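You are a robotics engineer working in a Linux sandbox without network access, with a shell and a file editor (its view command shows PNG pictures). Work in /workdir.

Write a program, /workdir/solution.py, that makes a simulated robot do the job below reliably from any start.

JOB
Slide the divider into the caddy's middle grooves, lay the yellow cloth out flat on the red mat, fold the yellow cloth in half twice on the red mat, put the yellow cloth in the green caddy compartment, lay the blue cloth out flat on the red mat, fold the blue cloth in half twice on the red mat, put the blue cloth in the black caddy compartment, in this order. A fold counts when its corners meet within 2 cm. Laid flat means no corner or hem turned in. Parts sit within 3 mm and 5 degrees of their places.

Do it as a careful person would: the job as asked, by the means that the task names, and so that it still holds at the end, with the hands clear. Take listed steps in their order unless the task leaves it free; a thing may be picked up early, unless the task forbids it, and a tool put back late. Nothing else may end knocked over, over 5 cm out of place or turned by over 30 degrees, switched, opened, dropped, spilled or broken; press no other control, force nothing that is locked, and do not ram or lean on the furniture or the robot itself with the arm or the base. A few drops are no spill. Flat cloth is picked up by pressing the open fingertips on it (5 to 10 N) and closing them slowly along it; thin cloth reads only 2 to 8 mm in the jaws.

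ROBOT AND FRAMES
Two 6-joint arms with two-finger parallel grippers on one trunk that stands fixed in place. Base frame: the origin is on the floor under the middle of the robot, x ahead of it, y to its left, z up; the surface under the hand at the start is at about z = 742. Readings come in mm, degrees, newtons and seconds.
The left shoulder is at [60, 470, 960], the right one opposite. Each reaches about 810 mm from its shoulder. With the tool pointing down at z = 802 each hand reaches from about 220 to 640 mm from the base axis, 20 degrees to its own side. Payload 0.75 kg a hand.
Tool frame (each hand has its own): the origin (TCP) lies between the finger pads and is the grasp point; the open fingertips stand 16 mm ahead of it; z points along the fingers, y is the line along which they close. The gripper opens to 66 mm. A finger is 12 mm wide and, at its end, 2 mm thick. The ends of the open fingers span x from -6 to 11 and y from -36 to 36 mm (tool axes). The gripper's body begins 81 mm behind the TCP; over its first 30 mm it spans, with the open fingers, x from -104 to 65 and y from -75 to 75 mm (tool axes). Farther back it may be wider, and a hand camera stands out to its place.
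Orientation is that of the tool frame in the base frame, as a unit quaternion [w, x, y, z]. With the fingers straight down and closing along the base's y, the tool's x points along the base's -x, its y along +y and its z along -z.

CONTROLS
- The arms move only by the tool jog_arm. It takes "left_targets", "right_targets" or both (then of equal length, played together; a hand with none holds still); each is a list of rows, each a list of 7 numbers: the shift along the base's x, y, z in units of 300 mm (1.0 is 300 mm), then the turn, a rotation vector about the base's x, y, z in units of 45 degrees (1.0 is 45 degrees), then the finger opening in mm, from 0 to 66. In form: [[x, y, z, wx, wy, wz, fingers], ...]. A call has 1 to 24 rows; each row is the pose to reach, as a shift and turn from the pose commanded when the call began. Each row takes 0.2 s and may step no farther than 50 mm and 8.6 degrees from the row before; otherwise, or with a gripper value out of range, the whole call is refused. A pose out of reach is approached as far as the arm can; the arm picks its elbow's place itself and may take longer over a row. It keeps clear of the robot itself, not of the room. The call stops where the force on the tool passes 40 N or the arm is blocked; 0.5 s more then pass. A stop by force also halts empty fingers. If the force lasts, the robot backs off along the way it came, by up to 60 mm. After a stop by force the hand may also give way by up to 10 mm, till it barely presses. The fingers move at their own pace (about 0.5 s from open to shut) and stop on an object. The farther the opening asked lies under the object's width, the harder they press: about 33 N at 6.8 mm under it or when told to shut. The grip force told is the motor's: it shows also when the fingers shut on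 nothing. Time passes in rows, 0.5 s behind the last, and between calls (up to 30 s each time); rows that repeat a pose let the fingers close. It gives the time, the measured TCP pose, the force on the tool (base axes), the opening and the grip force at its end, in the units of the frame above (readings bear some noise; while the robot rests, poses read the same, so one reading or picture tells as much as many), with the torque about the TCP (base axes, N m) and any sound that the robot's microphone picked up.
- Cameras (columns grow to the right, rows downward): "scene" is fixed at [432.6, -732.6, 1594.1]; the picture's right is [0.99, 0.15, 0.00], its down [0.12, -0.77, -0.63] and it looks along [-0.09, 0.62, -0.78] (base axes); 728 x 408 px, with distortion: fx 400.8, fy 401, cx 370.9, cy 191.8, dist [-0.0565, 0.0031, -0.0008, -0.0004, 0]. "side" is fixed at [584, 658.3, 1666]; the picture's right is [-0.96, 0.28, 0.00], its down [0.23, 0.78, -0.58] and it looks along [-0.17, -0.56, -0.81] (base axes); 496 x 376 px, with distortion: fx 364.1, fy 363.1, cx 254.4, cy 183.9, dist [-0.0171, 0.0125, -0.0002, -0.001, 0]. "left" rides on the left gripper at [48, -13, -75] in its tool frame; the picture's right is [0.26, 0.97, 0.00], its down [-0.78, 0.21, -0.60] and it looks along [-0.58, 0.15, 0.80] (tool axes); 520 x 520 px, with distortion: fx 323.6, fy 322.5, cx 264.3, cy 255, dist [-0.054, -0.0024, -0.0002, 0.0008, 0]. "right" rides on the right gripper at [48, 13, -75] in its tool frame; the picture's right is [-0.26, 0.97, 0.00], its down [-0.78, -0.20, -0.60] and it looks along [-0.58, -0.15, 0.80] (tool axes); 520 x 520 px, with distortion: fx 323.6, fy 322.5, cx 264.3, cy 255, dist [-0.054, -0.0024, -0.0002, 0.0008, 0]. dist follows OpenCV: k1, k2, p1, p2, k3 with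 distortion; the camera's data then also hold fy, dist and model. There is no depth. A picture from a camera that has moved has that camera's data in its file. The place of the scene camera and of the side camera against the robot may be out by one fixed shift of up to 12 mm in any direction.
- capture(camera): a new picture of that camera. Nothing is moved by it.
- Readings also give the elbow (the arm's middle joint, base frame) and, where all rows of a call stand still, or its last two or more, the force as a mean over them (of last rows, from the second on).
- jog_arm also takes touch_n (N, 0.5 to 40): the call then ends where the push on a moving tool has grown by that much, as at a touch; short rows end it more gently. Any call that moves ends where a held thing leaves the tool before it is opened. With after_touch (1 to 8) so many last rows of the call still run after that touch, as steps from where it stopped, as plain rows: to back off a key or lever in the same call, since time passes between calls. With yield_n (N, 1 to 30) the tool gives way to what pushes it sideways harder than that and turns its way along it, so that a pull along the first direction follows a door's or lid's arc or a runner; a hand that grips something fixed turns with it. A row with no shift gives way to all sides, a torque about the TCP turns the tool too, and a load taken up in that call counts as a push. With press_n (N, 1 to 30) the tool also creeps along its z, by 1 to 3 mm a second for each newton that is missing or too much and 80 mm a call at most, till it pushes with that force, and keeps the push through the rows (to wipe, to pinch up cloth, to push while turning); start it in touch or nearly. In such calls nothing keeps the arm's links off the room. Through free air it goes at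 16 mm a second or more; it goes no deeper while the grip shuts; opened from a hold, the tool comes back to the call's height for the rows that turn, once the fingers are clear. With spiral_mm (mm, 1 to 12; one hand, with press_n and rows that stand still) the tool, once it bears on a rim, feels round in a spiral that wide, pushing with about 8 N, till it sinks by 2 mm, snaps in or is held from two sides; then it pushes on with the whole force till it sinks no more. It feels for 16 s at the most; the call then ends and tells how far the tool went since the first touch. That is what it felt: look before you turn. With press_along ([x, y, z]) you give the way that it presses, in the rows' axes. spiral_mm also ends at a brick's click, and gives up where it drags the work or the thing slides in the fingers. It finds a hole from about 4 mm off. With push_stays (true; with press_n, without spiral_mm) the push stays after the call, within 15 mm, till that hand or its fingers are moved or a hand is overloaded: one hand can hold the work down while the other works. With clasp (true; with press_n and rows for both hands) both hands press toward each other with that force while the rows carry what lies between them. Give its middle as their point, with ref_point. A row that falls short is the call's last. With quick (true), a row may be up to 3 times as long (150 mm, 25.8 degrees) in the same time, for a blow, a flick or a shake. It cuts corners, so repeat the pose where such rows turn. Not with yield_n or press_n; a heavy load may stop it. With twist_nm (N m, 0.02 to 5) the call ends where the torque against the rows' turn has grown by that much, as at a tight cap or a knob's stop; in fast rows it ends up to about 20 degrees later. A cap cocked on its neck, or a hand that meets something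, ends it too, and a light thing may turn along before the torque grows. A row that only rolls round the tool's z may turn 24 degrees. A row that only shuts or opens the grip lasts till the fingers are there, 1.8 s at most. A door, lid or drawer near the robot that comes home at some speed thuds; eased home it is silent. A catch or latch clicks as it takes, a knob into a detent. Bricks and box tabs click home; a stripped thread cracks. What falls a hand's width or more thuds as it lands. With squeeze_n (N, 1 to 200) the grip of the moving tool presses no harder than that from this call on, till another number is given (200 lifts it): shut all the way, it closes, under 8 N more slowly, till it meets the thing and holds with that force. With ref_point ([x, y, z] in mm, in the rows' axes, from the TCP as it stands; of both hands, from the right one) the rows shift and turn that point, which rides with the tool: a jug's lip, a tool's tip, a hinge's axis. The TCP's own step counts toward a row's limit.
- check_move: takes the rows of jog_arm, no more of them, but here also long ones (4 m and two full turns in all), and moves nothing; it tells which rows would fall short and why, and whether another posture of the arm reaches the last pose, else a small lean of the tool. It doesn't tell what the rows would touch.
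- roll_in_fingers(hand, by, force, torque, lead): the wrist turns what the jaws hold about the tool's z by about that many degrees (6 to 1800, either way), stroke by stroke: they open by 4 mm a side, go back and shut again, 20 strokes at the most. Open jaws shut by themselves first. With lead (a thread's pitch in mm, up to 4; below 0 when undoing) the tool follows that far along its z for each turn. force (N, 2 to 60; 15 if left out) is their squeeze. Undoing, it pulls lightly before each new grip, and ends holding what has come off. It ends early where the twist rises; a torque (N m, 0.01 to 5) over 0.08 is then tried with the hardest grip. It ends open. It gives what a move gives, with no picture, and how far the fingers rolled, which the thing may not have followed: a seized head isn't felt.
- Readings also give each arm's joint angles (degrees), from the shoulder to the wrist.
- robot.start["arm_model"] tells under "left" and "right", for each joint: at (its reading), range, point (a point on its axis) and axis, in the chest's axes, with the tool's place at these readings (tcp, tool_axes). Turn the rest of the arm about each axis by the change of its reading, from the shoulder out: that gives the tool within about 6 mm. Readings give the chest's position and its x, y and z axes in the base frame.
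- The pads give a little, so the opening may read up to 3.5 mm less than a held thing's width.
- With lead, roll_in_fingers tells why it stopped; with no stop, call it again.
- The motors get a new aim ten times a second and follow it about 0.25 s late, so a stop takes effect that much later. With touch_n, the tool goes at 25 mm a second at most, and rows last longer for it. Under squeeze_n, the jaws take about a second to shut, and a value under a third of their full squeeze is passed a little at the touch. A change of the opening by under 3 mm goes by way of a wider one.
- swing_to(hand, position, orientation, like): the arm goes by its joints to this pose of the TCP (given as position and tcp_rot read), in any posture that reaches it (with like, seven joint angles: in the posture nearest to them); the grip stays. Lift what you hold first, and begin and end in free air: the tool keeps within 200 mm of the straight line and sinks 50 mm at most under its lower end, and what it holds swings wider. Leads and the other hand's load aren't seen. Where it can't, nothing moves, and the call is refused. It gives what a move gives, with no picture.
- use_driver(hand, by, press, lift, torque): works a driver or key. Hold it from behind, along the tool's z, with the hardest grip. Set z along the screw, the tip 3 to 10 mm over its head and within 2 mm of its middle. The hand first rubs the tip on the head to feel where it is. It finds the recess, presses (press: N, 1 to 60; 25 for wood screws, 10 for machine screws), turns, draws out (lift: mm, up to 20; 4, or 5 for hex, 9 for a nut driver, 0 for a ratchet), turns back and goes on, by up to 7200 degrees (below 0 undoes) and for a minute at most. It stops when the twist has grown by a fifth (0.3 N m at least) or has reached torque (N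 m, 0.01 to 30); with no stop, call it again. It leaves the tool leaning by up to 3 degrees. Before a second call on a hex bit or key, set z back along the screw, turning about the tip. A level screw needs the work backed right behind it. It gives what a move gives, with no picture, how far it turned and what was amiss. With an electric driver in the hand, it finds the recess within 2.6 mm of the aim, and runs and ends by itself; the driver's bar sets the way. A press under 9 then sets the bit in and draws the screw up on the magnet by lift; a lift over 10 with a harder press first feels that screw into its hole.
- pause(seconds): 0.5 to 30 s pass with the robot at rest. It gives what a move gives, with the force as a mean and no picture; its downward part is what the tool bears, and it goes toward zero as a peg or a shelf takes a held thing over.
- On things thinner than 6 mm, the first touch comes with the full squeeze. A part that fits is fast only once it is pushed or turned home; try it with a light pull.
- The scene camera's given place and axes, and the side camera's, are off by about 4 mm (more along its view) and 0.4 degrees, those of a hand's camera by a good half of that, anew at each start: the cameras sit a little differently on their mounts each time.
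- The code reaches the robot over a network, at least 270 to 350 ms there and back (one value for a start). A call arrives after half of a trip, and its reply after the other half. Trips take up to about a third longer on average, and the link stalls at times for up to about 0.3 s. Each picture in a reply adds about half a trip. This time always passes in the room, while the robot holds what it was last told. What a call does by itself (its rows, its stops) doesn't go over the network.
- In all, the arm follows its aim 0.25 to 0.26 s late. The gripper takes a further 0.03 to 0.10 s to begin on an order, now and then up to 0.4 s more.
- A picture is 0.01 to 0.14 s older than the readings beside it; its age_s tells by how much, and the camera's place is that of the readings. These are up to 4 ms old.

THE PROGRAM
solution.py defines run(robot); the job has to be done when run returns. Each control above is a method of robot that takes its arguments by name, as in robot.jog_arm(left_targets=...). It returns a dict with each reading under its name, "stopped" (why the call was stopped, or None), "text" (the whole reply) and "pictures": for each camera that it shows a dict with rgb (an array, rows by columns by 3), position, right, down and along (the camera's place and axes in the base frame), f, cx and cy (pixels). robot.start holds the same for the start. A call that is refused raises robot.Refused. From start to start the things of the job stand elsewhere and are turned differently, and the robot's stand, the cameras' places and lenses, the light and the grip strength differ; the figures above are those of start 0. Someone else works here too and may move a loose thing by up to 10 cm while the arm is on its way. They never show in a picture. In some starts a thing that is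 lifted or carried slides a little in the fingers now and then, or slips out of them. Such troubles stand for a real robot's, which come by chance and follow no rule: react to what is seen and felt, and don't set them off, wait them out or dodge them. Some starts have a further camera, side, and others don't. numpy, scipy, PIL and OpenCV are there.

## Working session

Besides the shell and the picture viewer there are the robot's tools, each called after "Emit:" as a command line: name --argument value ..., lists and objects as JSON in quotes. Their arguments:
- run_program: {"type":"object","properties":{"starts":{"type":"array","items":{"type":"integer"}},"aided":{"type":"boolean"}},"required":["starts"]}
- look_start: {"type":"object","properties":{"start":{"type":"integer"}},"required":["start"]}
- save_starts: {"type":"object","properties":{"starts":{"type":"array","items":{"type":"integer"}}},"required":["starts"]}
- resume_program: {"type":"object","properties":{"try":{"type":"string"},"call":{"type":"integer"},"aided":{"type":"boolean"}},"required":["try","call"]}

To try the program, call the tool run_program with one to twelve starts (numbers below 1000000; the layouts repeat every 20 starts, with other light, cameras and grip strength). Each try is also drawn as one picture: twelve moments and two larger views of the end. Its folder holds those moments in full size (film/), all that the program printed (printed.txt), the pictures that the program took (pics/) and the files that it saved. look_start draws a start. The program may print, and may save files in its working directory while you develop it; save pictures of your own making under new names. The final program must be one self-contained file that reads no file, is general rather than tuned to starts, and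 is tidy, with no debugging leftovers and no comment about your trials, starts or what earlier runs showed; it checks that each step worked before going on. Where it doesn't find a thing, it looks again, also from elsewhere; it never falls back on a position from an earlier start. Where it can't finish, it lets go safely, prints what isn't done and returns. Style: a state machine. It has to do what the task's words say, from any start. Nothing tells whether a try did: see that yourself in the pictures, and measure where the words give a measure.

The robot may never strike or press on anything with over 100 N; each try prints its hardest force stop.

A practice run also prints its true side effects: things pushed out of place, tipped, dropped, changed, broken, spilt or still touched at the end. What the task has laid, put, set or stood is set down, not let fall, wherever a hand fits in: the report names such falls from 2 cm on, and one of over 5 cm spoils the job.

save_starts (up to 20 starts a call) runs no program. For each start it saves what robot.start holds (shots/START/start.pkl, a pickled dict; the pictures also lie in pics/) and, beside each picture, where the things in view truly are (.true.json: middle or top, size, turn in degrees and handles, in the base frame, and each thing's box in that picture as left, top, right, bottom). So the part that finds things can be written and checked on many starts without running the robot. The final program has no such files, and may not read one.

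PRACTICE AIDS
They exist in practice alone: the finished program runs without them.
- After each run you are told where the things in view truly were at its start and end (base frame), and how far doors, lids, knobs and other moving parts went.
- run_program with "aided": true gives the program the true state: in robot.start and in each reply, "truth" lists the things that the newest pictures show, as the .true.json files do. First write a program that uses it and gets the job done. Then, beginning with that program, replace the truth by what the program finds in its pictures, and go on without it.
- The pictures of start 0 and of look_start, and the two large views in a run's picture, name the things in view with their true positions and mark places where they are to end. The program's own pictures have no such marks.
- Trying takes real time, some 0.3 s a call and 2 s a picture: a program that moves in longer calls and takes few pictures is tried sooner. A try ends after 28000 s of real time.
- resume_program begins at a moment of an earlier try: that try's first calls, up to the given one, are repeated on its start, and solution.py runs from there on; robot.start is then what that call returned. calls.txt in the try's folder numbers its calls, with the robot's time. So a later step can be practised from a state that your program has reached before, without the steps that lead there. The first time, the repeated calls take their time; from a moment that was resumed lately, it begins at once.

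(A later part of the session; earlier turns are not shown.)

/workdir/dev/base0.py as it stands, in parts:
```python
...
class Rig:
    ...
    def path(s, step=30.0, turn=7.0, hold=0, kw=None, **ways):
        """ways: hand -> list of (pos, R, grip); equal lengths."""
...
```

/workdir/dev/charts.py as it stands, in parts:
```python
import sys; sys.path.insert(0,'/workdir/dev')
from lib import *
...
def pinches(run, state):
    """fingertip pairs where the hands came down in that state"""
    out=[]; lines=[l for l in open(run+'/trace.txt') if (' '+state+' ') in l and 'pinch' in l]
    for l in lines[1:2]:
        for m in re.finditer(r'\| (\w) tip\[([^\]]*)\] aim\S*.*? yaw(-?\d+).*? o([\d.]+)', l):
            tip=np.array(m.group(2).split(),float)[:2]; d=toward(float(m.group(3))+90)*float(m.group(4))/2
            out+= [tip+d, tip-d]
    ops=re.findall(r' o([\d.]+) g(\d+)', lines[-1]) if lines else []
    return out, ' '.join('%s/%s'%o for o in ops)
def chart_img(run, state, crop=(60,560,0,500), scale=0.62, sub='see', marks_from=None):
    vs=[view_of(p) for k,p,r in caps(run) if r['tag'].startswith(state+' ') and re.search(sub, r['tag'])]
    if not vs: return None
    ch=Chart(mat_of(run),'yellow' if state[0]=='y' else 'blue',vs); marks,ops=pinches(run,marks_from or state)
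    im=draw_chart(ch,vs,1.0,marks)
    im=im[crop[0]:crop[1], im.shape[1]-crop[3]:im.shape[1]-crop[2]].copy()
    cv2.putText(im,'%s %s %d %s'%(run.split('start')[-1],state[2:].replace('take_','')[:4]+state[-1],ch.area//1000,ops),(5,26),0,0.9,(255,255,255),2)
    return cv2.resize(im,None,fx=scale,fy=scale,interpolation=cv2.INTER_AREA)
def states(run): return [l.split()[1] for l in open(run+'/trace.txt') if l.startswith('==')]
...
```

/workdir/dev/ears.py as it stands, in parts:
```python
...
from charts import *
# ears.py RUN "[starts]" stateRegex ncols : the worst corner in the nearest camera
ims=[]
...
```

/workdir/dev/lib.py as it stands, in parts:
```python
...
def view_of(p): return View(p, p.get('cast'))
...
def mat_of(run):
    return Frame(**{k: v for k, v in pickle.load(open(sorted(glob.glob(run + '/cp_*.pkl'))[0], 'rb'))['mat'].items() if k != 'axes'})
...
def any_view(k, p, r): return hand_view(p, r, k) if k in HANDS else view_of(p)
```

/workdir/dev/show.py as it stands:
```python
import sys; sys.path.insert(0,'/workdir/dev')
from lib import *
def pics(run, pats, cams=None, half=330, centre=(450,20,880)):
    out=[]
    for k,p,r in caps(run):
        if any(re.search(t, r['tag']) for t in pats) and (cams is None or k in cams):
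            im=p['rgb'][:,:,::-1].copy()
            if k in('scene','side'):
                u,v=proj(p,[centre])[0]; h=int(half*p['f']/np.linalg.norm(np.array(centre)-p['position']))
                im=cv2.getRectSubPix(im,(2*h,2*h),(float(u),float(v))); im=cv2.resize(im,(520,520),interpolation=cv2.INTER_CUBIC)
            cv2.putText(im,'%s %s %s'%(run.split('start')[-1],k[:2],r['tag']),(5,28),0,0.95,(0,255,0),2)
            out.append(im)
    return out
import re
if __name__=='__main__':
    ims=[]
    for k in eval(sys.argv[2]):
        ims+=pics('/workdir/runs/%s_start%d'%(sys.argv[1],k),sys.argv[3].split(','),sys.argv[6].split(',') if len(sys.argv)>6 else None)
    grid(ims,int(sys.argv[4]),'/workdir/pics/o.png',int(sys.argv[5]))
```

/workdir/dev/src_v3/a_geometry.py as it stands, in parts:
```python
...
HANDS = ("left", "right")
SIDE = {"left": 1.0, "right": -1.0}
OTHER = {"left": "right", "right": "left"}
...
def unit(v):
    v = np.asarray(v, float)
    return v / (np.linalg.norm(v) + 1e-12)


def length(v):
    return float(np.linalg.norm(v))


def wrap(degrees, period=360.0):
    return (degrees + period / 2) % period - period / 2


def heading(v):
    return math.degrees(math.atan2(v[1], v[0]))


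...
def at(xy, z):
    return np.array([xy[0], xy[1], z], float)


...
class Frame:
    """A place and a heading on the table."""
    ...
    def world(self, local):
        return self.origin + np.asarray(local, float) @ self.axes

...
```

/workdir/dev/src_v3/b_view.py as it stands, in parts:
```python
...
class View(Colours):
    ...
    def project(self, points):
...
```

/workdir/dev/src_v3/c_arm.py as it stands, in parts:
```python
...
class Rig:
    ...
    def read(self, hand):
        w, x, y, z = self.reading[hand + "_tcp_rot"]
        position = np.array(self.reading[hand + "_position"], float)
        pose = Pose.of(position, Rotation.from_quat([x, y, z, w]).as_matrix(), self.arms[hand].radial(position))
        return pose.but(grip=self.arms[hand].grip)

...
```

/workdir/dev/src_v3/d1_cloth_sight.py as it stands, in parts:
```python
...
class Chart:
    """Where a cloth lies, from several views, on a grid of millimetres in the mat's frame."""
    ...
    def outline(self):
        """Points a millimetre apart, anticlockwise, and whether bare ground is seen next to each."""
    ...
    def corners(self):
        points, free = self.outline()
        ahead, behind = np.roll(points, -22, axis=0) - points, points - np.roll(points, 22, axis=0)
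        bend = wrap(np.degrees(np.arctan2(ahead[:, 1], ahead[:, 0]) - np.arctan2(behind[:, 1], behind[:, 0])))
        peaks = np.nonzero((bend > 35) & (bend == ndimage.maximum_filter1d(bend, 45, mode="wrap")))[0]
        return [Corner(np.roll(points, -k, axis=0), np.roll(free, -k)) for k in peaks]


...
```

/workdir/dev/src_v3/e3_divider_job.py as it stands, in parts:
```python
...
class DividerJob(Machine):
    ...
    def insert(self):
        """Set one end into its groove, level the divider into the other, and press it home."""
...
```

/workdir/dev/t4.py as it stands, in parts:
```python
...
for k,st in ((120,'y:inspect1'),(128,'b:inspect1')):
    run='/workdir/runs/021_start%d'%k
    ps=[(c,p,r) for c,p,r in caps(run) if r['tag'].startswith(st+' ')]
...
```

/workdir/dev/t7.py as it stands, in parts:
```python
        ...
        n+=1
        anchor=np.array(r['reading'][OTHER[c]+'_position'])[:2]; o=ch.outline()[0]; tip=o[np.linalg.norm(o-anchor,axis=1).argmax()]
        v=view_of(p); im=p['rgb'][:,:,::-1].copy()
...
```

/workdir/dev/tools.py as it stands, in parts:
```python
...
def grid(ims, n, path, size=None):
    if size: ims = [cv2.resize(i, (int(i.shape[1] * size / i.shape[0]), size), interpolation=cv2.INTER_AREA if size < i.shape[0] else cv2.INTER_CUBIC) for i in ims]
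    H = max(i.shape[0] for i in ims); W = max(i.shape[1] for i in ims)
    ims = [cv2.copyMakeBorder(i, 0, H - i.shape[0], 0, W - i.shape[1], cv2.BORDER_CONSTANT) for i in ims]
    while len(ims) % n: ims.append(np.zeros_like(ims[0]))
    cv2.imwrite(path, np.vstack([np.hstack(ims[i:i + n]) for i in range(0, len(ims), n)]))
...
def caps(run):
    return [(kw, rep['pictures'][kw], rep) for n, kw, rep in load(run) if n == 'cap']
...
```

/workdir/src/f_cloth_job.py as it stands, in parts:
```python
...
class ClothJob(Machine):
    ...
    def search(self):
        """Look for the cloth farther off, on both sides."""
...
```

View /workdir/pics/o.png

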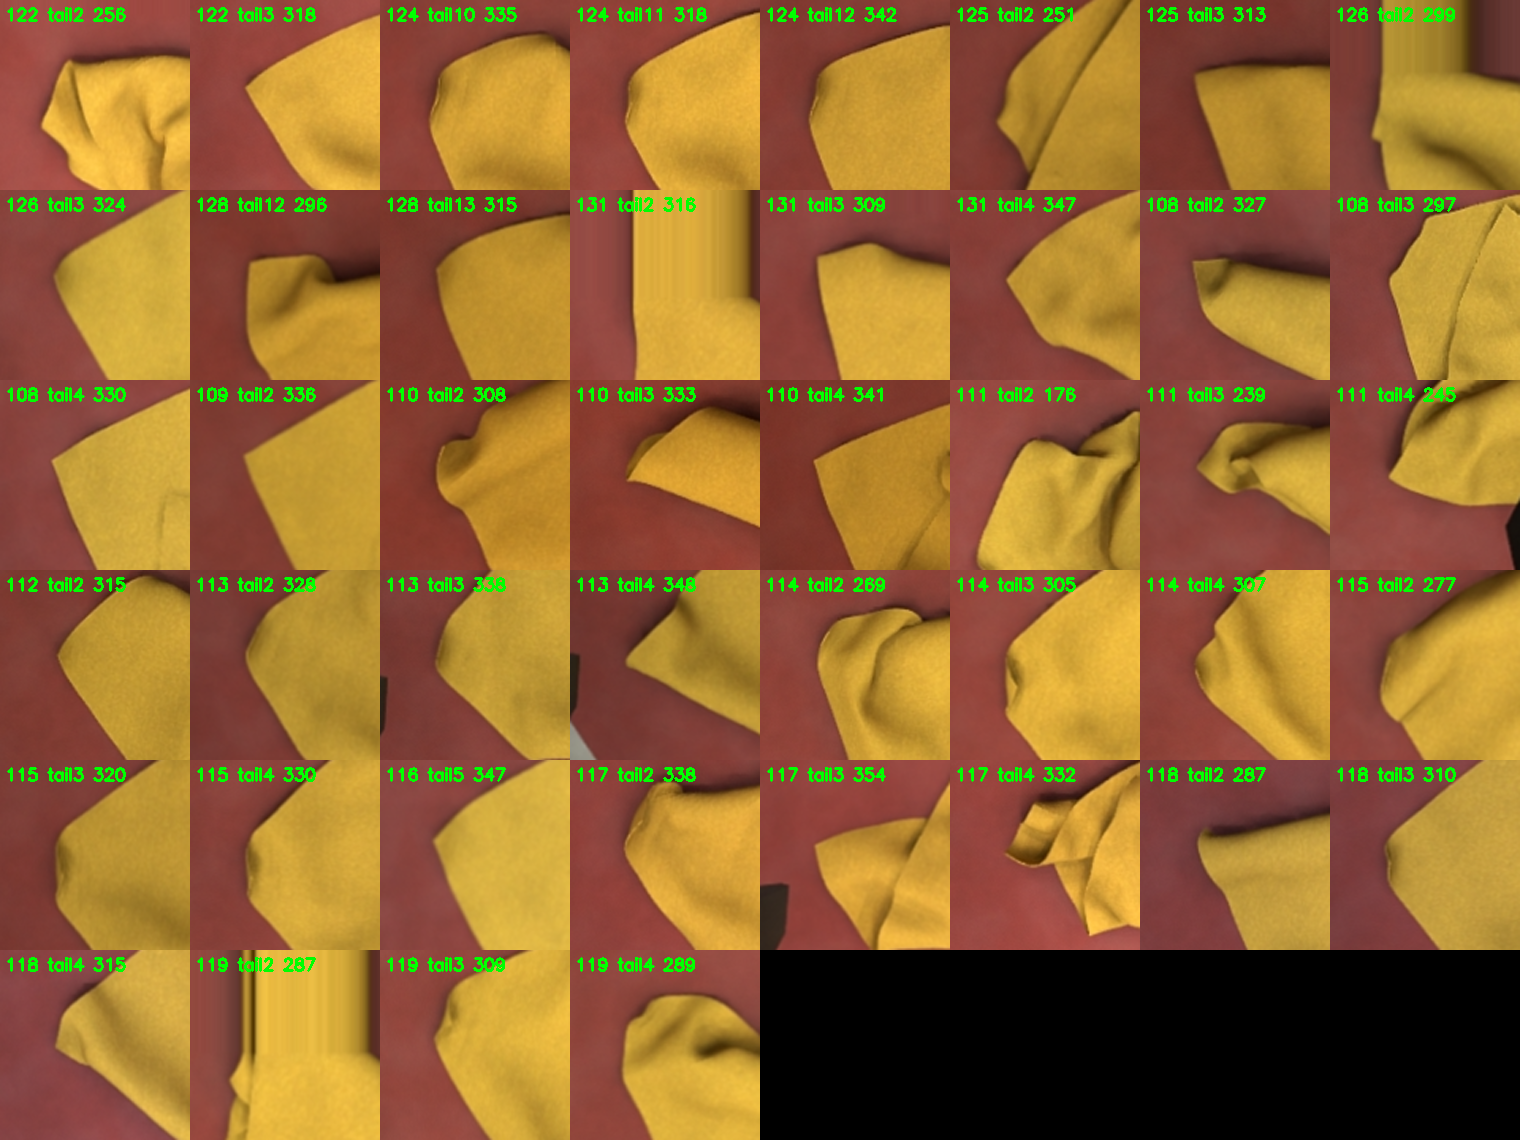

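```bash
cd /workdir/dev; cat > t8.py <<'E'
import sys; sys.path.insert(0,'/workdir/dev')
from charts import *
ims=[]
for k,st in ((122,'y:inspect4'),(126,'y:inspect5'),(128,'y:inspect5'),(120,'y:inspect14'),(121,'y:inspect11'),(129,'y:inspect7')):
    run='/workdir/runs/021_start%d'%k
    vs=[any_view(c,p,r) for c,p,r in caps(run) if r['tag'].startswith(st+' ') and 'see' in r['tag']][:2]
    ch=Chart(mat_of(run),'yellow',vs)
    g=np.stack(np.meshgrid(np.arange(170,-170,-0.66),np.arange(170,-170,-0.66),indexing='ij'),-1)+ch.middle
    pts=np.concatenate([g,np.full((*g.shape[:2],1),743.5)],-1)
    out=[]
    for v in vs:
        px=v.project(pts.reshape(-1,3)).astype(np.float32).reshape(*pts.shape[:2],2)
        im=cv2.GaussianBlur(cv2.remap(v.rgb[...,1],px,None,cv2.INTER_CUBIC),(0,0),1.5); m=np.median(im[200:300,200:300])
        out.append(np.clip(128+(im/m-1)*700,0,255).astype(np.uint8))
    h=out[0].shape[1]//2; im=cv2.cvtColor(np.hstack([out[0][:,:h],out[1][:,h:]]),cv2.COLOR_GRAY2BGR)
    cv2.putText(im,'%d'%k,(5,20),0,0.7,(0,255,0),2); ims.append(im)
grid(ims,3,'/workdir/pics/o.png')
E
rm -f ../pics/o.png; python3 t8.py
```

```text
(no output)
```

View /workdir/pics/o.png

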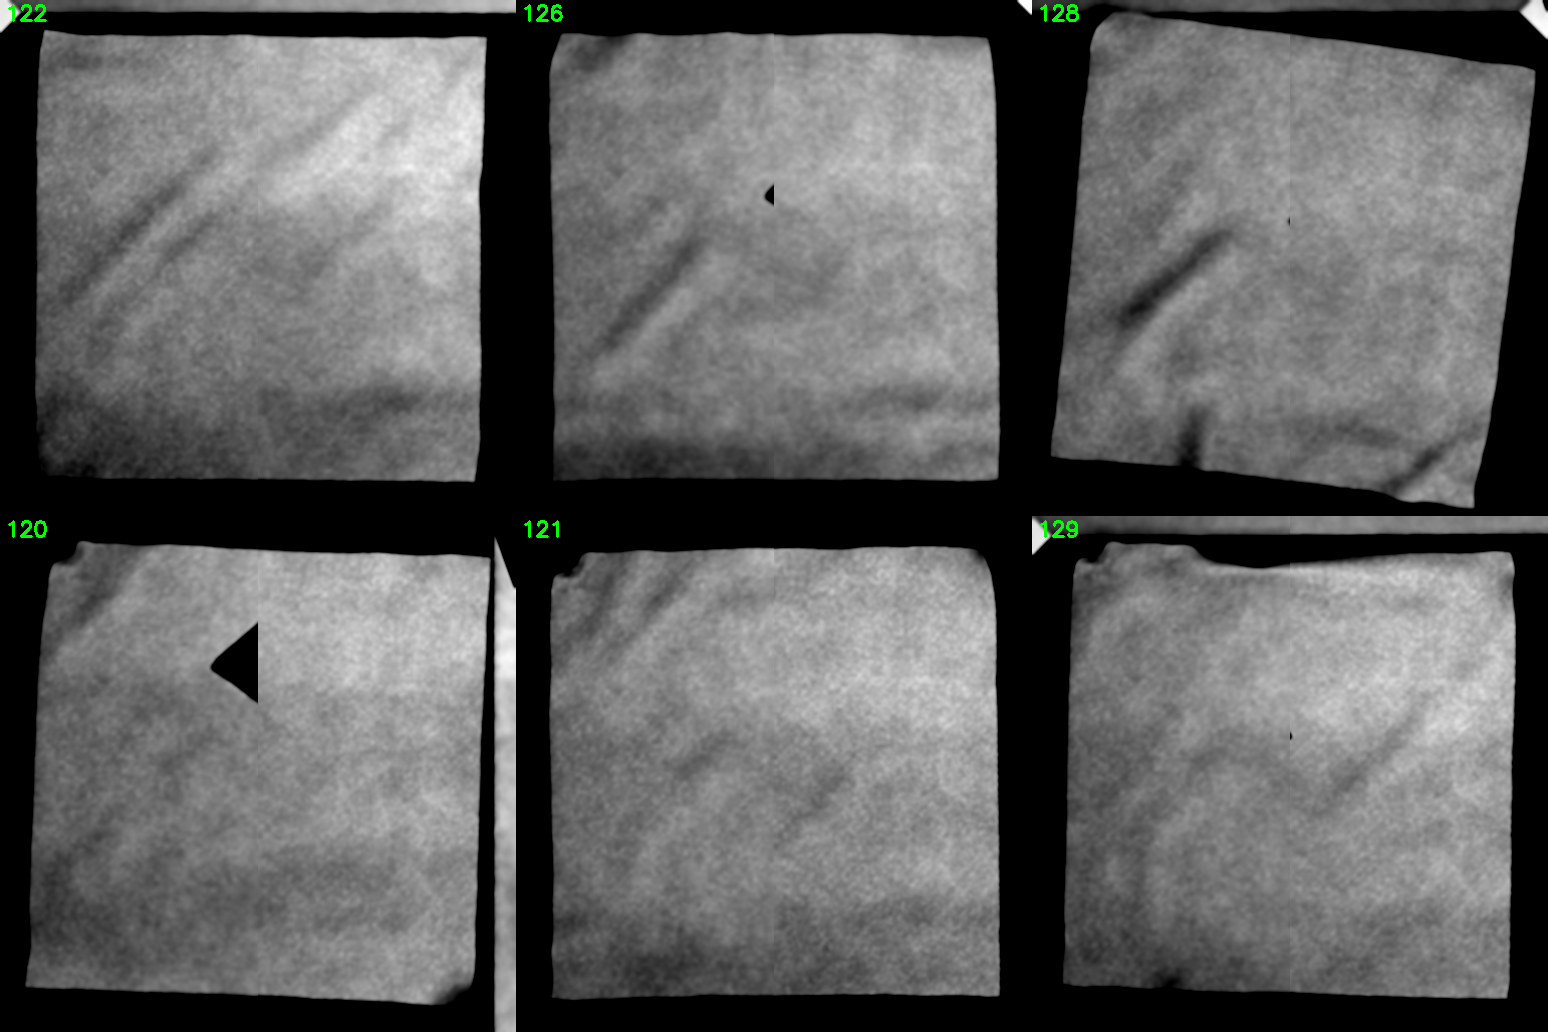

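```bash
cd /workdir/dev; rm -f ../pics/o.png; python3 show.py 021 "[128,129]" "fold_twice1.*shut,fold_twice1.*held,check_twice1,stowed1" 5 320; grep -E 'fold_twice1' ../runs/021_start126/trace.txt | cut -c1-260
```

```text
#193 y:fold_twice1 pinch_both t=403.5 n24   | l tip[318.9 156.4 934.3] aim[319.9 153.8 928.1] yaw36 lean[ 1. -4.] F[ 5. -5. -0.] o50.3 g0 | r tip[ 318.5 -147.2  938.9] aim[ 317.3 -142.1  929.5] yaw-35 lean[-1.  3.] F[4. 3. 0.] o51.1 g0
#194 y:fold_twice1 pinch_both t=406.7 n12   | l tip[286.8  77.8 847.5] aim[288.1  72.8 844.2] yaw90 lean[ 5. -9.] F[-2.  5.  0.] o45.2 g0 | r tip[283.6 -46.1 846. ] aim[288.1 -38.7 844.1] yaw-90 lean[5. 9.] F[-3. -6.  0.] o44.7 g0
#197 y:fold_twice1 pinch_both.pinch.pinch.touch_down t=410.0 n3   | l tip[287.1  67.3 771.1] aim[288.2  72.8 766.2] yaw90 lean[  4. -11.] F[-0. -2.  2.] o45.2 g0 | r tip[288.1 -31.4 771.3] aim[288.  -38.7 766.1] yaw-90 lean[ 4. 11.] F[0. 1. 2.] o44.7 g0
#198 y:fold_twice1 pinch_both.pinch.pinch.touch_down t=411.8 n3   | l tip[287.9  75.  745.4] aim[288.8  76.5 745.3] yaw90 lean[  4. -11.] F[-0. -0.  5.] o45.2 g0 | r tip[289.3 -42.9 744.1] aim[288.  -43.9 745.1] yaw-90 lean[ 4. 11.] F[-1.  0.  1.] o44.7 g0
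#199 y:fold_twice1 pinch_both.pinch.pinch t=415.5 n14   | l tip[314.1  78.  745.1] aim[326.7  82.7 745.2] yaw89 lean[  3. -11.] F[-8.  4. 10.] o4.0 g8 | r tip[316.8 -46.3 742. ] aim[327.2 -48.6 744.2] yaw-89 lean[ 3. 11.] F[-8. -7. 10.] o0.0 g20
#200 y:fold_twice1 pinch_both.pinch.pinch t=417.2 n3   | l tip[318.4  78.  745.1] aim[314.1  78.  745.1] yaw89 lean[  3. -11.] F[-4.  1.  7.] o2.2 g25
PINCH y:fold_twice1 False [('left', 2.2, 25.3), ('right', 0.0, 19.8)]
#203 y:fold_twice1 pinch_both.unpinch t=420.8 n8   | r tip[326.4 -50.4 743.7] aim[293.4 -46.9 742. ] yaw-92 lean[ 5. 13.] F[10.  6.  7.] o46.4 g0
#204 y:fold_twice1 pinch_both.unpinch t=422.1 n2   | r tip[303.1 -54.8 773.7] aim[326.3 -50.1 793.3] yaw-90 lean[ 3. 10.] F[ 2.  3. -4.] o47.8 g0
#205 y:fold_twice1 pinch_both.pinch.pinch.touch_down t=423.7 n1   | r tip[288.  -39.9 775.7] aim[288.  -38.7 766.1] yaw-90 lean[ 3. 11.] F[-2. -4.  3.] o44.9 g0
#206 y:fold_twice1 pinch_both.pinch.pinch.touch_down t=425.2 n3   | r tip[288.9 -39.5 744.8] aim[288.1 -38.  745.1] yaw-90 lean[ 3. 11.] F[-2. -5.  2.] o44.9 g0
#207 y:fold_twice1 pinch_both.pinch.pinch t=428.9 n14   | r tip[314.5 -34.9 742.5] aim[326.9 -45.1 744.9] yaw-89 lean[ 3. 11.] F[-10. -10.  15.] o0.0 g19
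PINCH y:fold_twice1 False [('right', 0.0, 19.2)]
#209 y:fold_twice1 pinch_both.unpinch t=432.0 n8   | r tip[323.5 -38.4 744. ] aim[291.1 -35.6 742.4] yaw-91 lean[ 5. 13.] F[ 8.  4. 11.] o47.3 g0
#210 y:fold_twice1 pinch_both.unpinch t=433.3 n2   | r tip[303.  -42.4 772.2] aim[323.5 -38.2 793.6] yaw-90 lean[ 3. 10.] F[ 4.  4. -4.] o48.5 g0
#211 y:fold_twice1 pinch_both.pinch.pinch.touch_down t=434.8 n1   | r tip[290.6 -39.6 768.1] aim[288.  -38.7 766.1] yaw-90 lean[ 4. 11.] F[ 5.  6. -3.] o45.5 g0
#212 y:fold_twice1 pinch_both.pinch.pinch.touch_down t=436.2 n2   | r tip[288.8 -35.5 755.6] aim[286.2 -38.2 745.1] yaw-90 lean[ 4. 12.] F[2. 1. 2.] o45.5 g0
#213 y:fold_twice1 pinch_both.pinch.pinch.touch_down t=437.3 n1   | r tip[284.8 -38.  744.9] aim[287.3 -38.5 745.1] yaw-90 lean[ 3. 11.] F[1. 2. 2.] o45.5 g0
#214 y:fold_twice1 pinch_both.pinch.pinch t=441.0 n14   | r tip[298.4 -36.9 741.7] aim[322.9 -43.5 745. ] yaw-88 lean[ 2. 11.] F[-14. -10.  14.] o0.0 g20
PINCH y:fold_twice1 False [('right', 0.0, 19.7)]
#216 y:fold_twice1 pinch_both.unpinch t=444.2 n8   | r tip[319.6 -43.2 743.6] aim[275.  -37.5 741.6] yaw-91 lean[ 5. 12.] F[8. 3. 8.] o47.0 g0
#217 y:fold_twice1 pinch_both.unpinch t=445.5 n2   | r tip[296.3 -46.4 775.1] aim[319.6 -43.  793.1] yaw-90 lean[ 2. 10.] F[ 3.  5. -3.] o47.9 g0
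#218 y:fold_twice1 start_again.let_go t=448.0 n6   | l tip[322.7  96.6 803.9] aim[316.2  86.8 818.8] yaw90 lean[  3. -10.] F[ 3. -3. -3.] o66.0 g0
== y:fold_twice1 -> inspect t=448 real=1251  
```

View /workdir/pics/o.png

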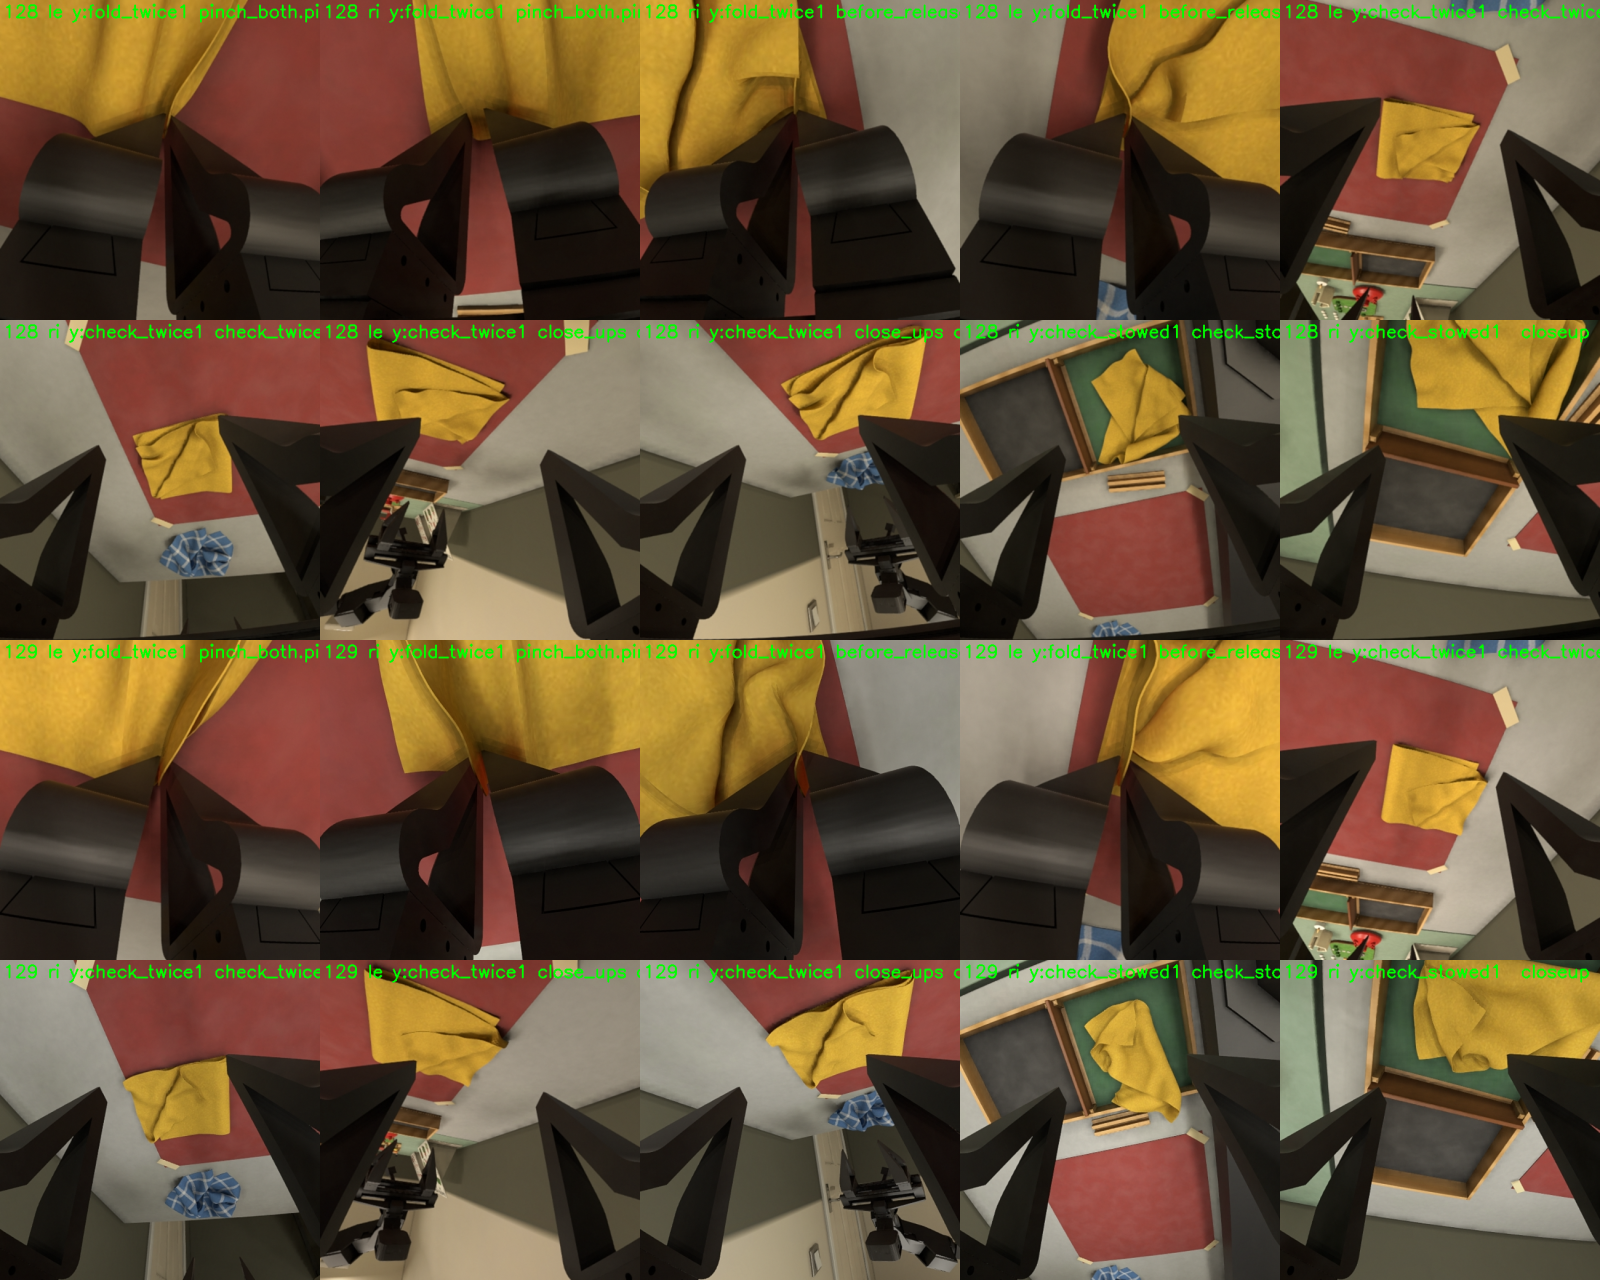

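```bash
cd /workdir/dev; grep -l 'stow1' ../runs/020_start*/trace.txt; rm -f ../pics/o.png; python3 show.py 020 "range(108,120)" "y:check_twice1,y:stow1.*hang,y:stow1.*shut,y:check_stowed1" 7 228
```

```text
../runs/020_start108/trace.txt
../runs/020_start110/trace.txt
../runs/020_start116/trace.txt
```

View /workdir/pics/o.png

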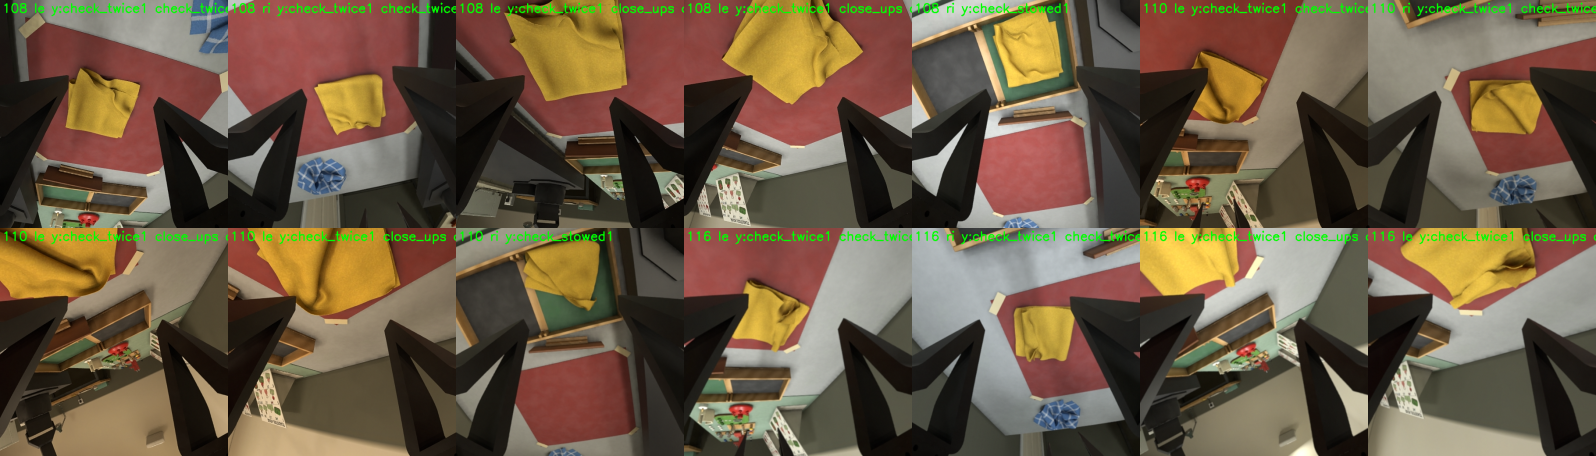

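```bash
cd /workdir/dev; cat > nb.py <<'E'
import sys; sys.path.insert(0,'/workdir/dev')
from charts import *
ims=[]
for k in eval(sys.argv[2]):
    run='/workdir/runs/%s_start%d'%(sys.argv[1],k); sts=states(run)
    for i,st in enumerate(sts[:-1]):
        if 'neighbour' in st:
            for s in (st,sts[i+1]):
                if s==st or 'inspect' in s:
                    im=chart_img(run,s,scale=float(sys.argv[4]))
                    if im is not None: ims.append(im)
grid(ims,int(sys.argv[3]),'/workdir/pics/o.png')
E
rm -f ../pics/o.png; python3 nb.py 021 "range(120,132)" 6 0.52
```

```text
(no output)
```

View /workdir/pics/o.png

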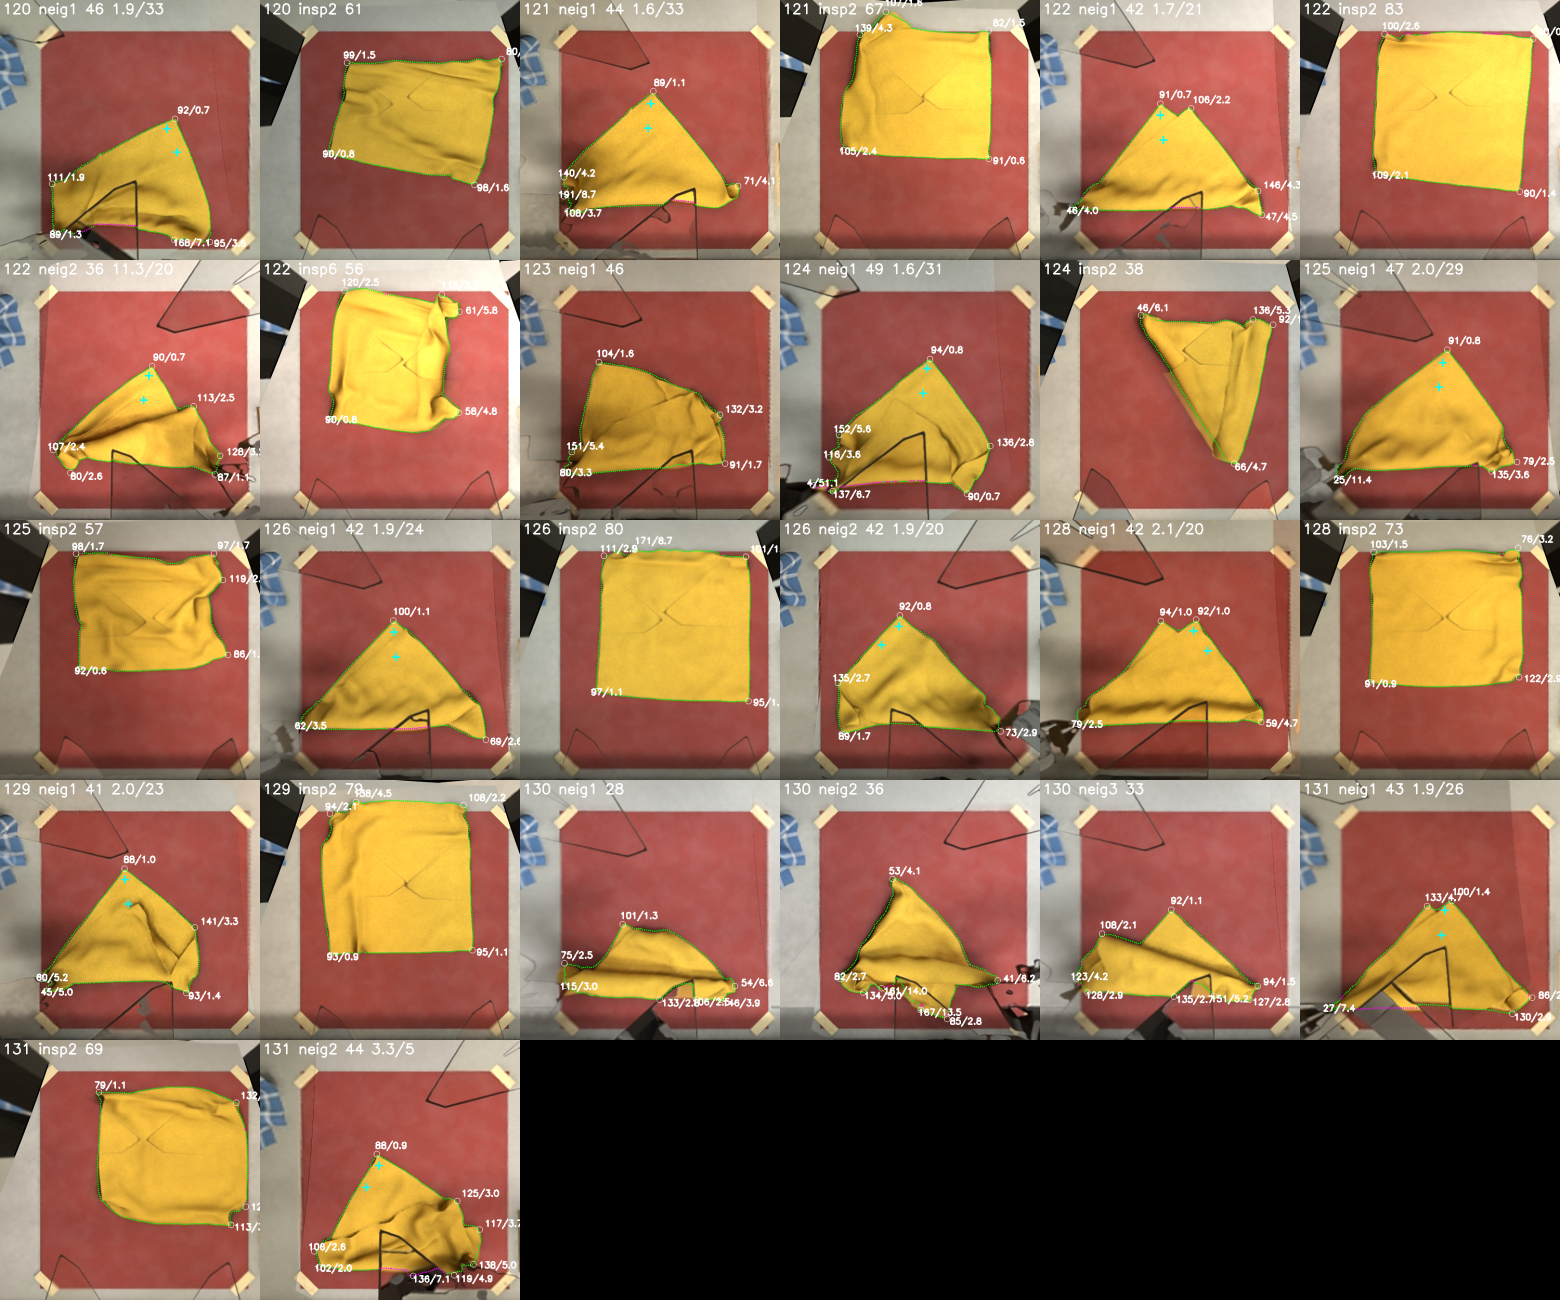

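```bash
cd /workdir/dev; cat > tails.py <<'E'
import sys; sys.path.insert(0,'/workdir/dev')
from charts import *
# tails sorted by the angle between the cloth's lie at the pinch (carried by the hand) and the travel
def collect(specs):
  out=[]
  for R,ks in specs:
   for k in ks:
    run='/workdir/runs/%s_start%d'%(R,k); C=caps(run); lines=open(run+'/trace.txt').read().split('\n'); lie=None; prev=''
    for st in states(run):
        last,prev=prev,st
        if 'inspect' in st: lie=None
        if not re.search('take_(tail|any)',st): continue
        ps=[(c,p,r) for c,p,r in C if r['tag'].startswith((last if 'any' in st else st)+' ') and 'see' in r['tag']]
        if not ps: continue
        ch=Chart(mat_of(run),'yellow' if st[0]=='y' else 'blue',[any_view(*x) for x in ps[-3:]])
        if ch.area<3000: continue
        c,p,r=ps[0]
        if 'tail' in st:
            anchor=np.array(r['reading'][OTHER[c]+'_position'])[:2]; o=ch.outline()[0]; tip=o[np.linalg.norm(o-anchor,axis=1).argmax()]
            dl=[l for l in lines if (' '+last+' ') in l and l.startswith('#')]
            if lie is not None and 'draw' in last:
                yaw=float(re.search(r'yaw(-?\d+)',dl[-1]).group(1)); travel=40*SIDE[OTHER[c]]
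                rel=wrap(lie[0]+yaw-travel-180)*SIDE[c]; v=view_of(p); im=p['rgb'][:,:,::-1].copy()
                u=v.project(np.array([at(tip+45*unit(anchor-tip),744)]))[0]
                im=cv2.resize(cv2.getRectSubPix(im,(170,170),(float(u[0]),float(u[1]))),(170,170),interpolation=cv2.INTER_CUBIC)
                cv2.putText(im,'%d %s%s %d'%(k,st[0],st[11:],length(tip-anchor)),(3,15),0,0.5,(0,255,0),2); cv2.putText(im,'%.0f %s %.0f'%(rel,c[0],lie[1]*SIDE[c]),(3,162),0,0.6,(255,255,255),2)
                out.append((rel,im))
        pl=[l for l in lines if (' '+st+' ') in l and 'pinch' in l and l.startswith('#')]
        marks,ops=pinches(run,st)
        if pl and marks:
            yaw=float(re.search(r'yaw(-?\d+)',pl[1]).group(1)); m=np.mean(marks,axis=0); cn=min(ch.corners(),key=lambda q:length(q.tip-m))
            lie=(heading(cn.inward)-yaw, wrap(heading(cn.inward)-yaw-90,180)) if 'tail' in st or cn.doubt<1.8 else None
  return out
out=sorted(collect(eval(sys.argv[1])),key=lambda x:x[0])
print(len(out)); grid([im for r,im in out][:80],10,'/workdir/pics/o.png')
E
rm -f ../pics/o.png; python3 tails.py "[('021',[120,121,122,124,125,126,128,129,131]),('020',[108,109,110,112,113,114,115,116,118,119])]"
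```

```text
99
```

View /workdir/pics/o.png

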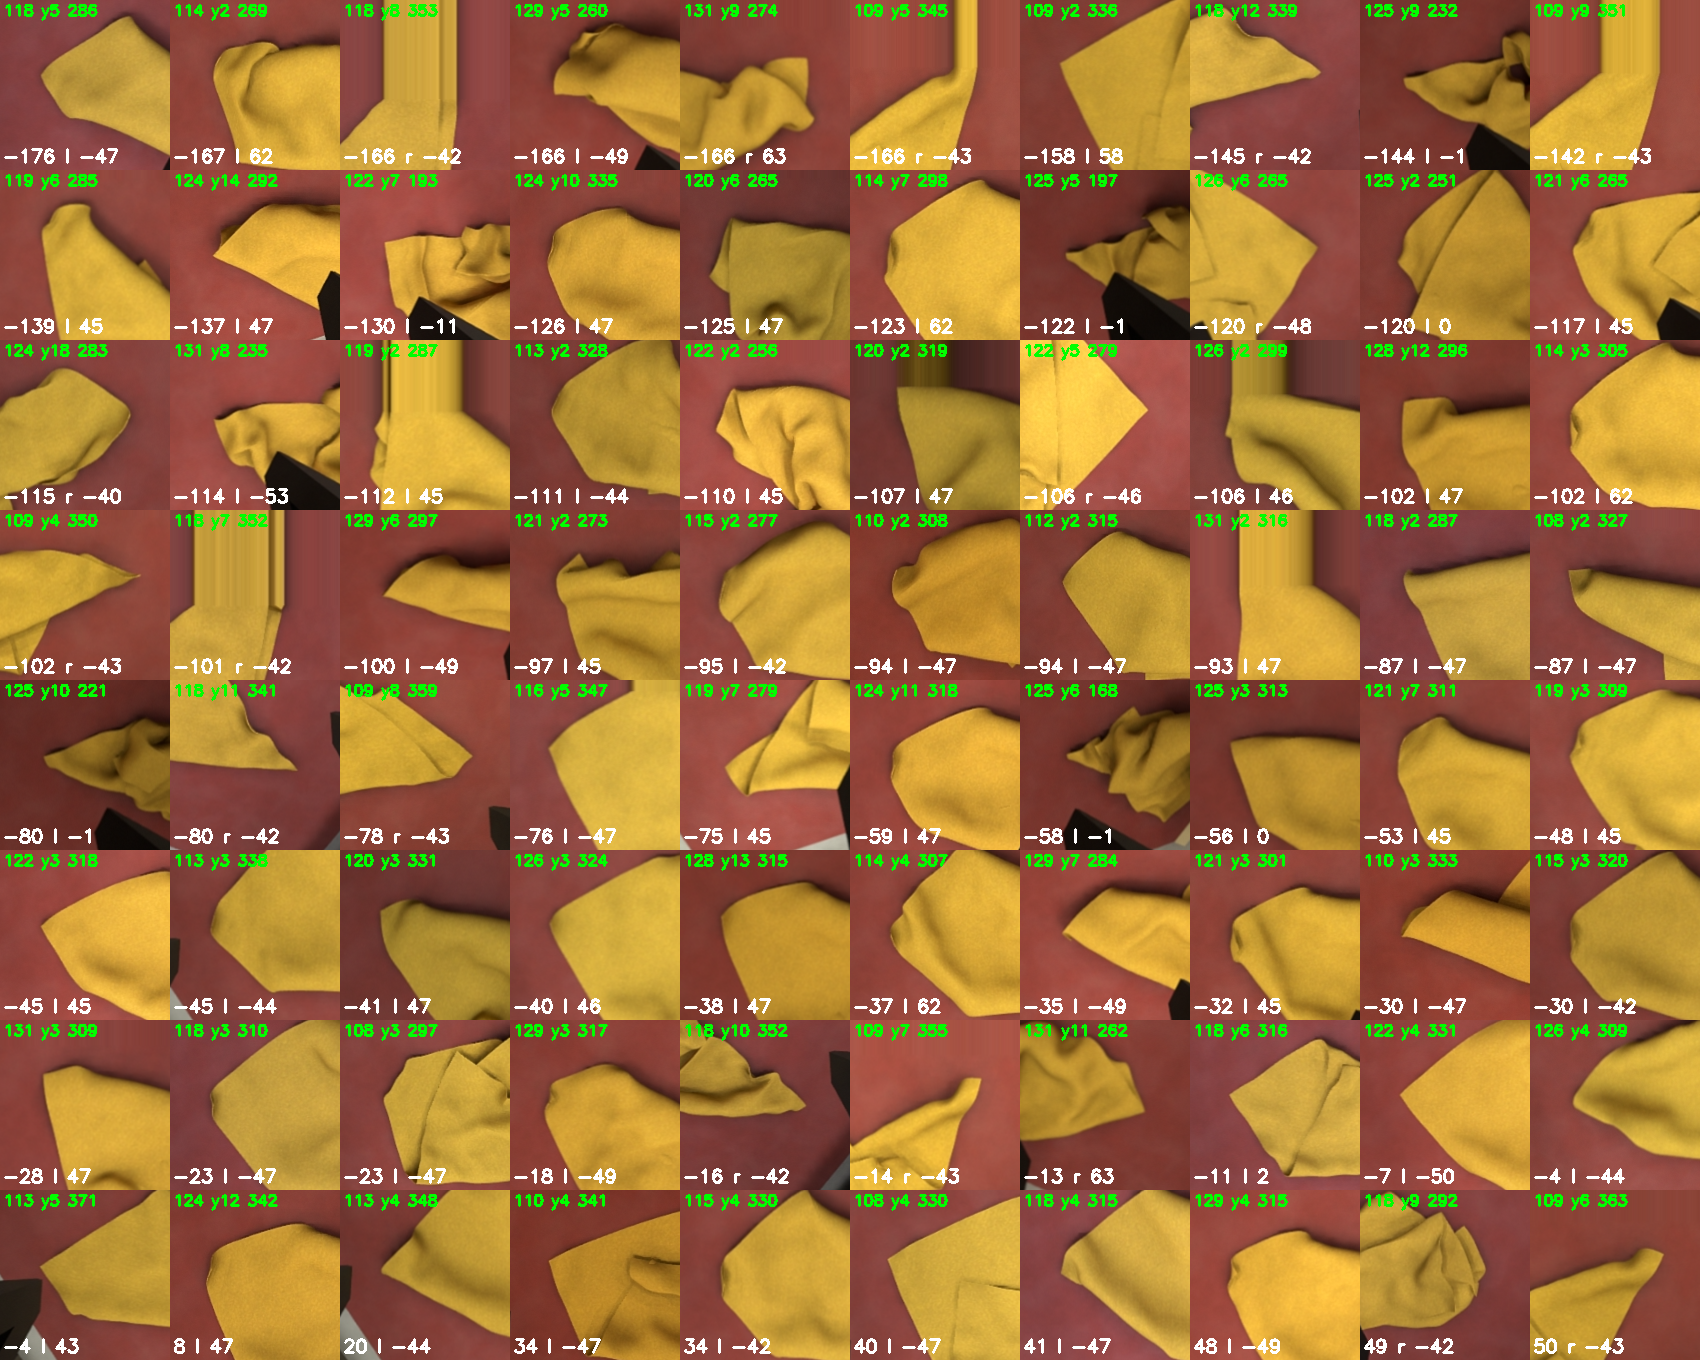

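```bash
cd /workdir/dev; cat > flat.py <<'E'
import sys; sys.path.insert(0,'/workdir/dev')
from charts import *
# flat.py RUN "[starts]" stateRegex ncols halfx halfy mmPerPx [cam]: rectified view of one camera
ims=[]; hx,hy,res=map(float,sys.argv[5:8]); cams=sys.argv[8].split(',') if len(sys.argv)>8 else HANDS
for k in eval(sys.argv[2]):
    run='/workdir/runs/%s_start%d'%(sys.argv[1],k); C=caps(run)
    for st in states(run):
        if not re.search(sys.argv[3],st): continue
        ps=[(c,p,r) for c,p,r in C if r['tag'].startswith(st+' ') and 'closeup' not in r['tag'] and c in HANDS]
        if not ps: continue
        z=751 if 'stow' in st else 744; mat=mat_of(run)
        ch=Chart(Frame(mat.world([0,-405]),0) if 'stow' in st else mat,'yellow' if st[0]=='y' else 'blue',[any_view(*x) for x in ps[:2]],z)
        if ch.area<3000: continue
        g=np.stack(np.meshgrid(np.arange(hx,-hx,-res),np.arange(hy,-hy,-res),indexing='ij'),-1)+ch.middle
        pts=np.concatenate([g,np.full((*g.shape[:2],1),z)],-1)
        for c,p,r in ps[:2]:
            if c not in cams: continue
            v=view_of(p); px=v.project(pts.reshape(-1,3)).astype(np.float32).reshape(*pts.shape[:2],2)
            im=np.clip(cv2.remap(v.rgb,px,None,cv2.INTER_CUBIC)[...,::-1]*1.15,0,255).astype(np.uint8).copy()
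            cv2.line(im,(8,im.shape[0]-8),(8+int(20/res),im.shape[0]-8),(255,255,255),2)
            cv2.putText(im,'%d %s%s %s'%(k,st[0],st[-1],c[0]),(5,18),0,0.6,(0,255,0),2); ims.append(im)
grid(ims,int(sys.argv[4]),'/workdir/pics/o.png')
E
rm -f ../pics/o.png; python3 flat.py 021 "[122,126,128,129]" check_once 4 170 100 0.5 right; grep -A1 -B1 'check_once1 ->' ../runs/021_start12[2689]/trace.txt | grep corners
```

```text
../runs/021_start122/trace.txt-   corners [[283.0, 98.0], [280.0, -56.0], [601.0, -57.0], [552.0, 79.0]] free 1.00
../runs/021_start126/trace.txt-   corners [[278.0, 90.0], [279.0, -57.0], [577.0, -53.0], [581.0, 96.0]] free 1.00
../runs/021_start128/trace.txt-   corners [[276.0, 89.0], [285.0, -61.0], [585.0, -50.0], [578.0, 100.0]] free 1.00
../runs/021_start129/trace.txt-   corners [[282.0, 98.0], [283.0, -49.0], [580.0, -47.0], [585.0, 97.0]] free 1.00
```

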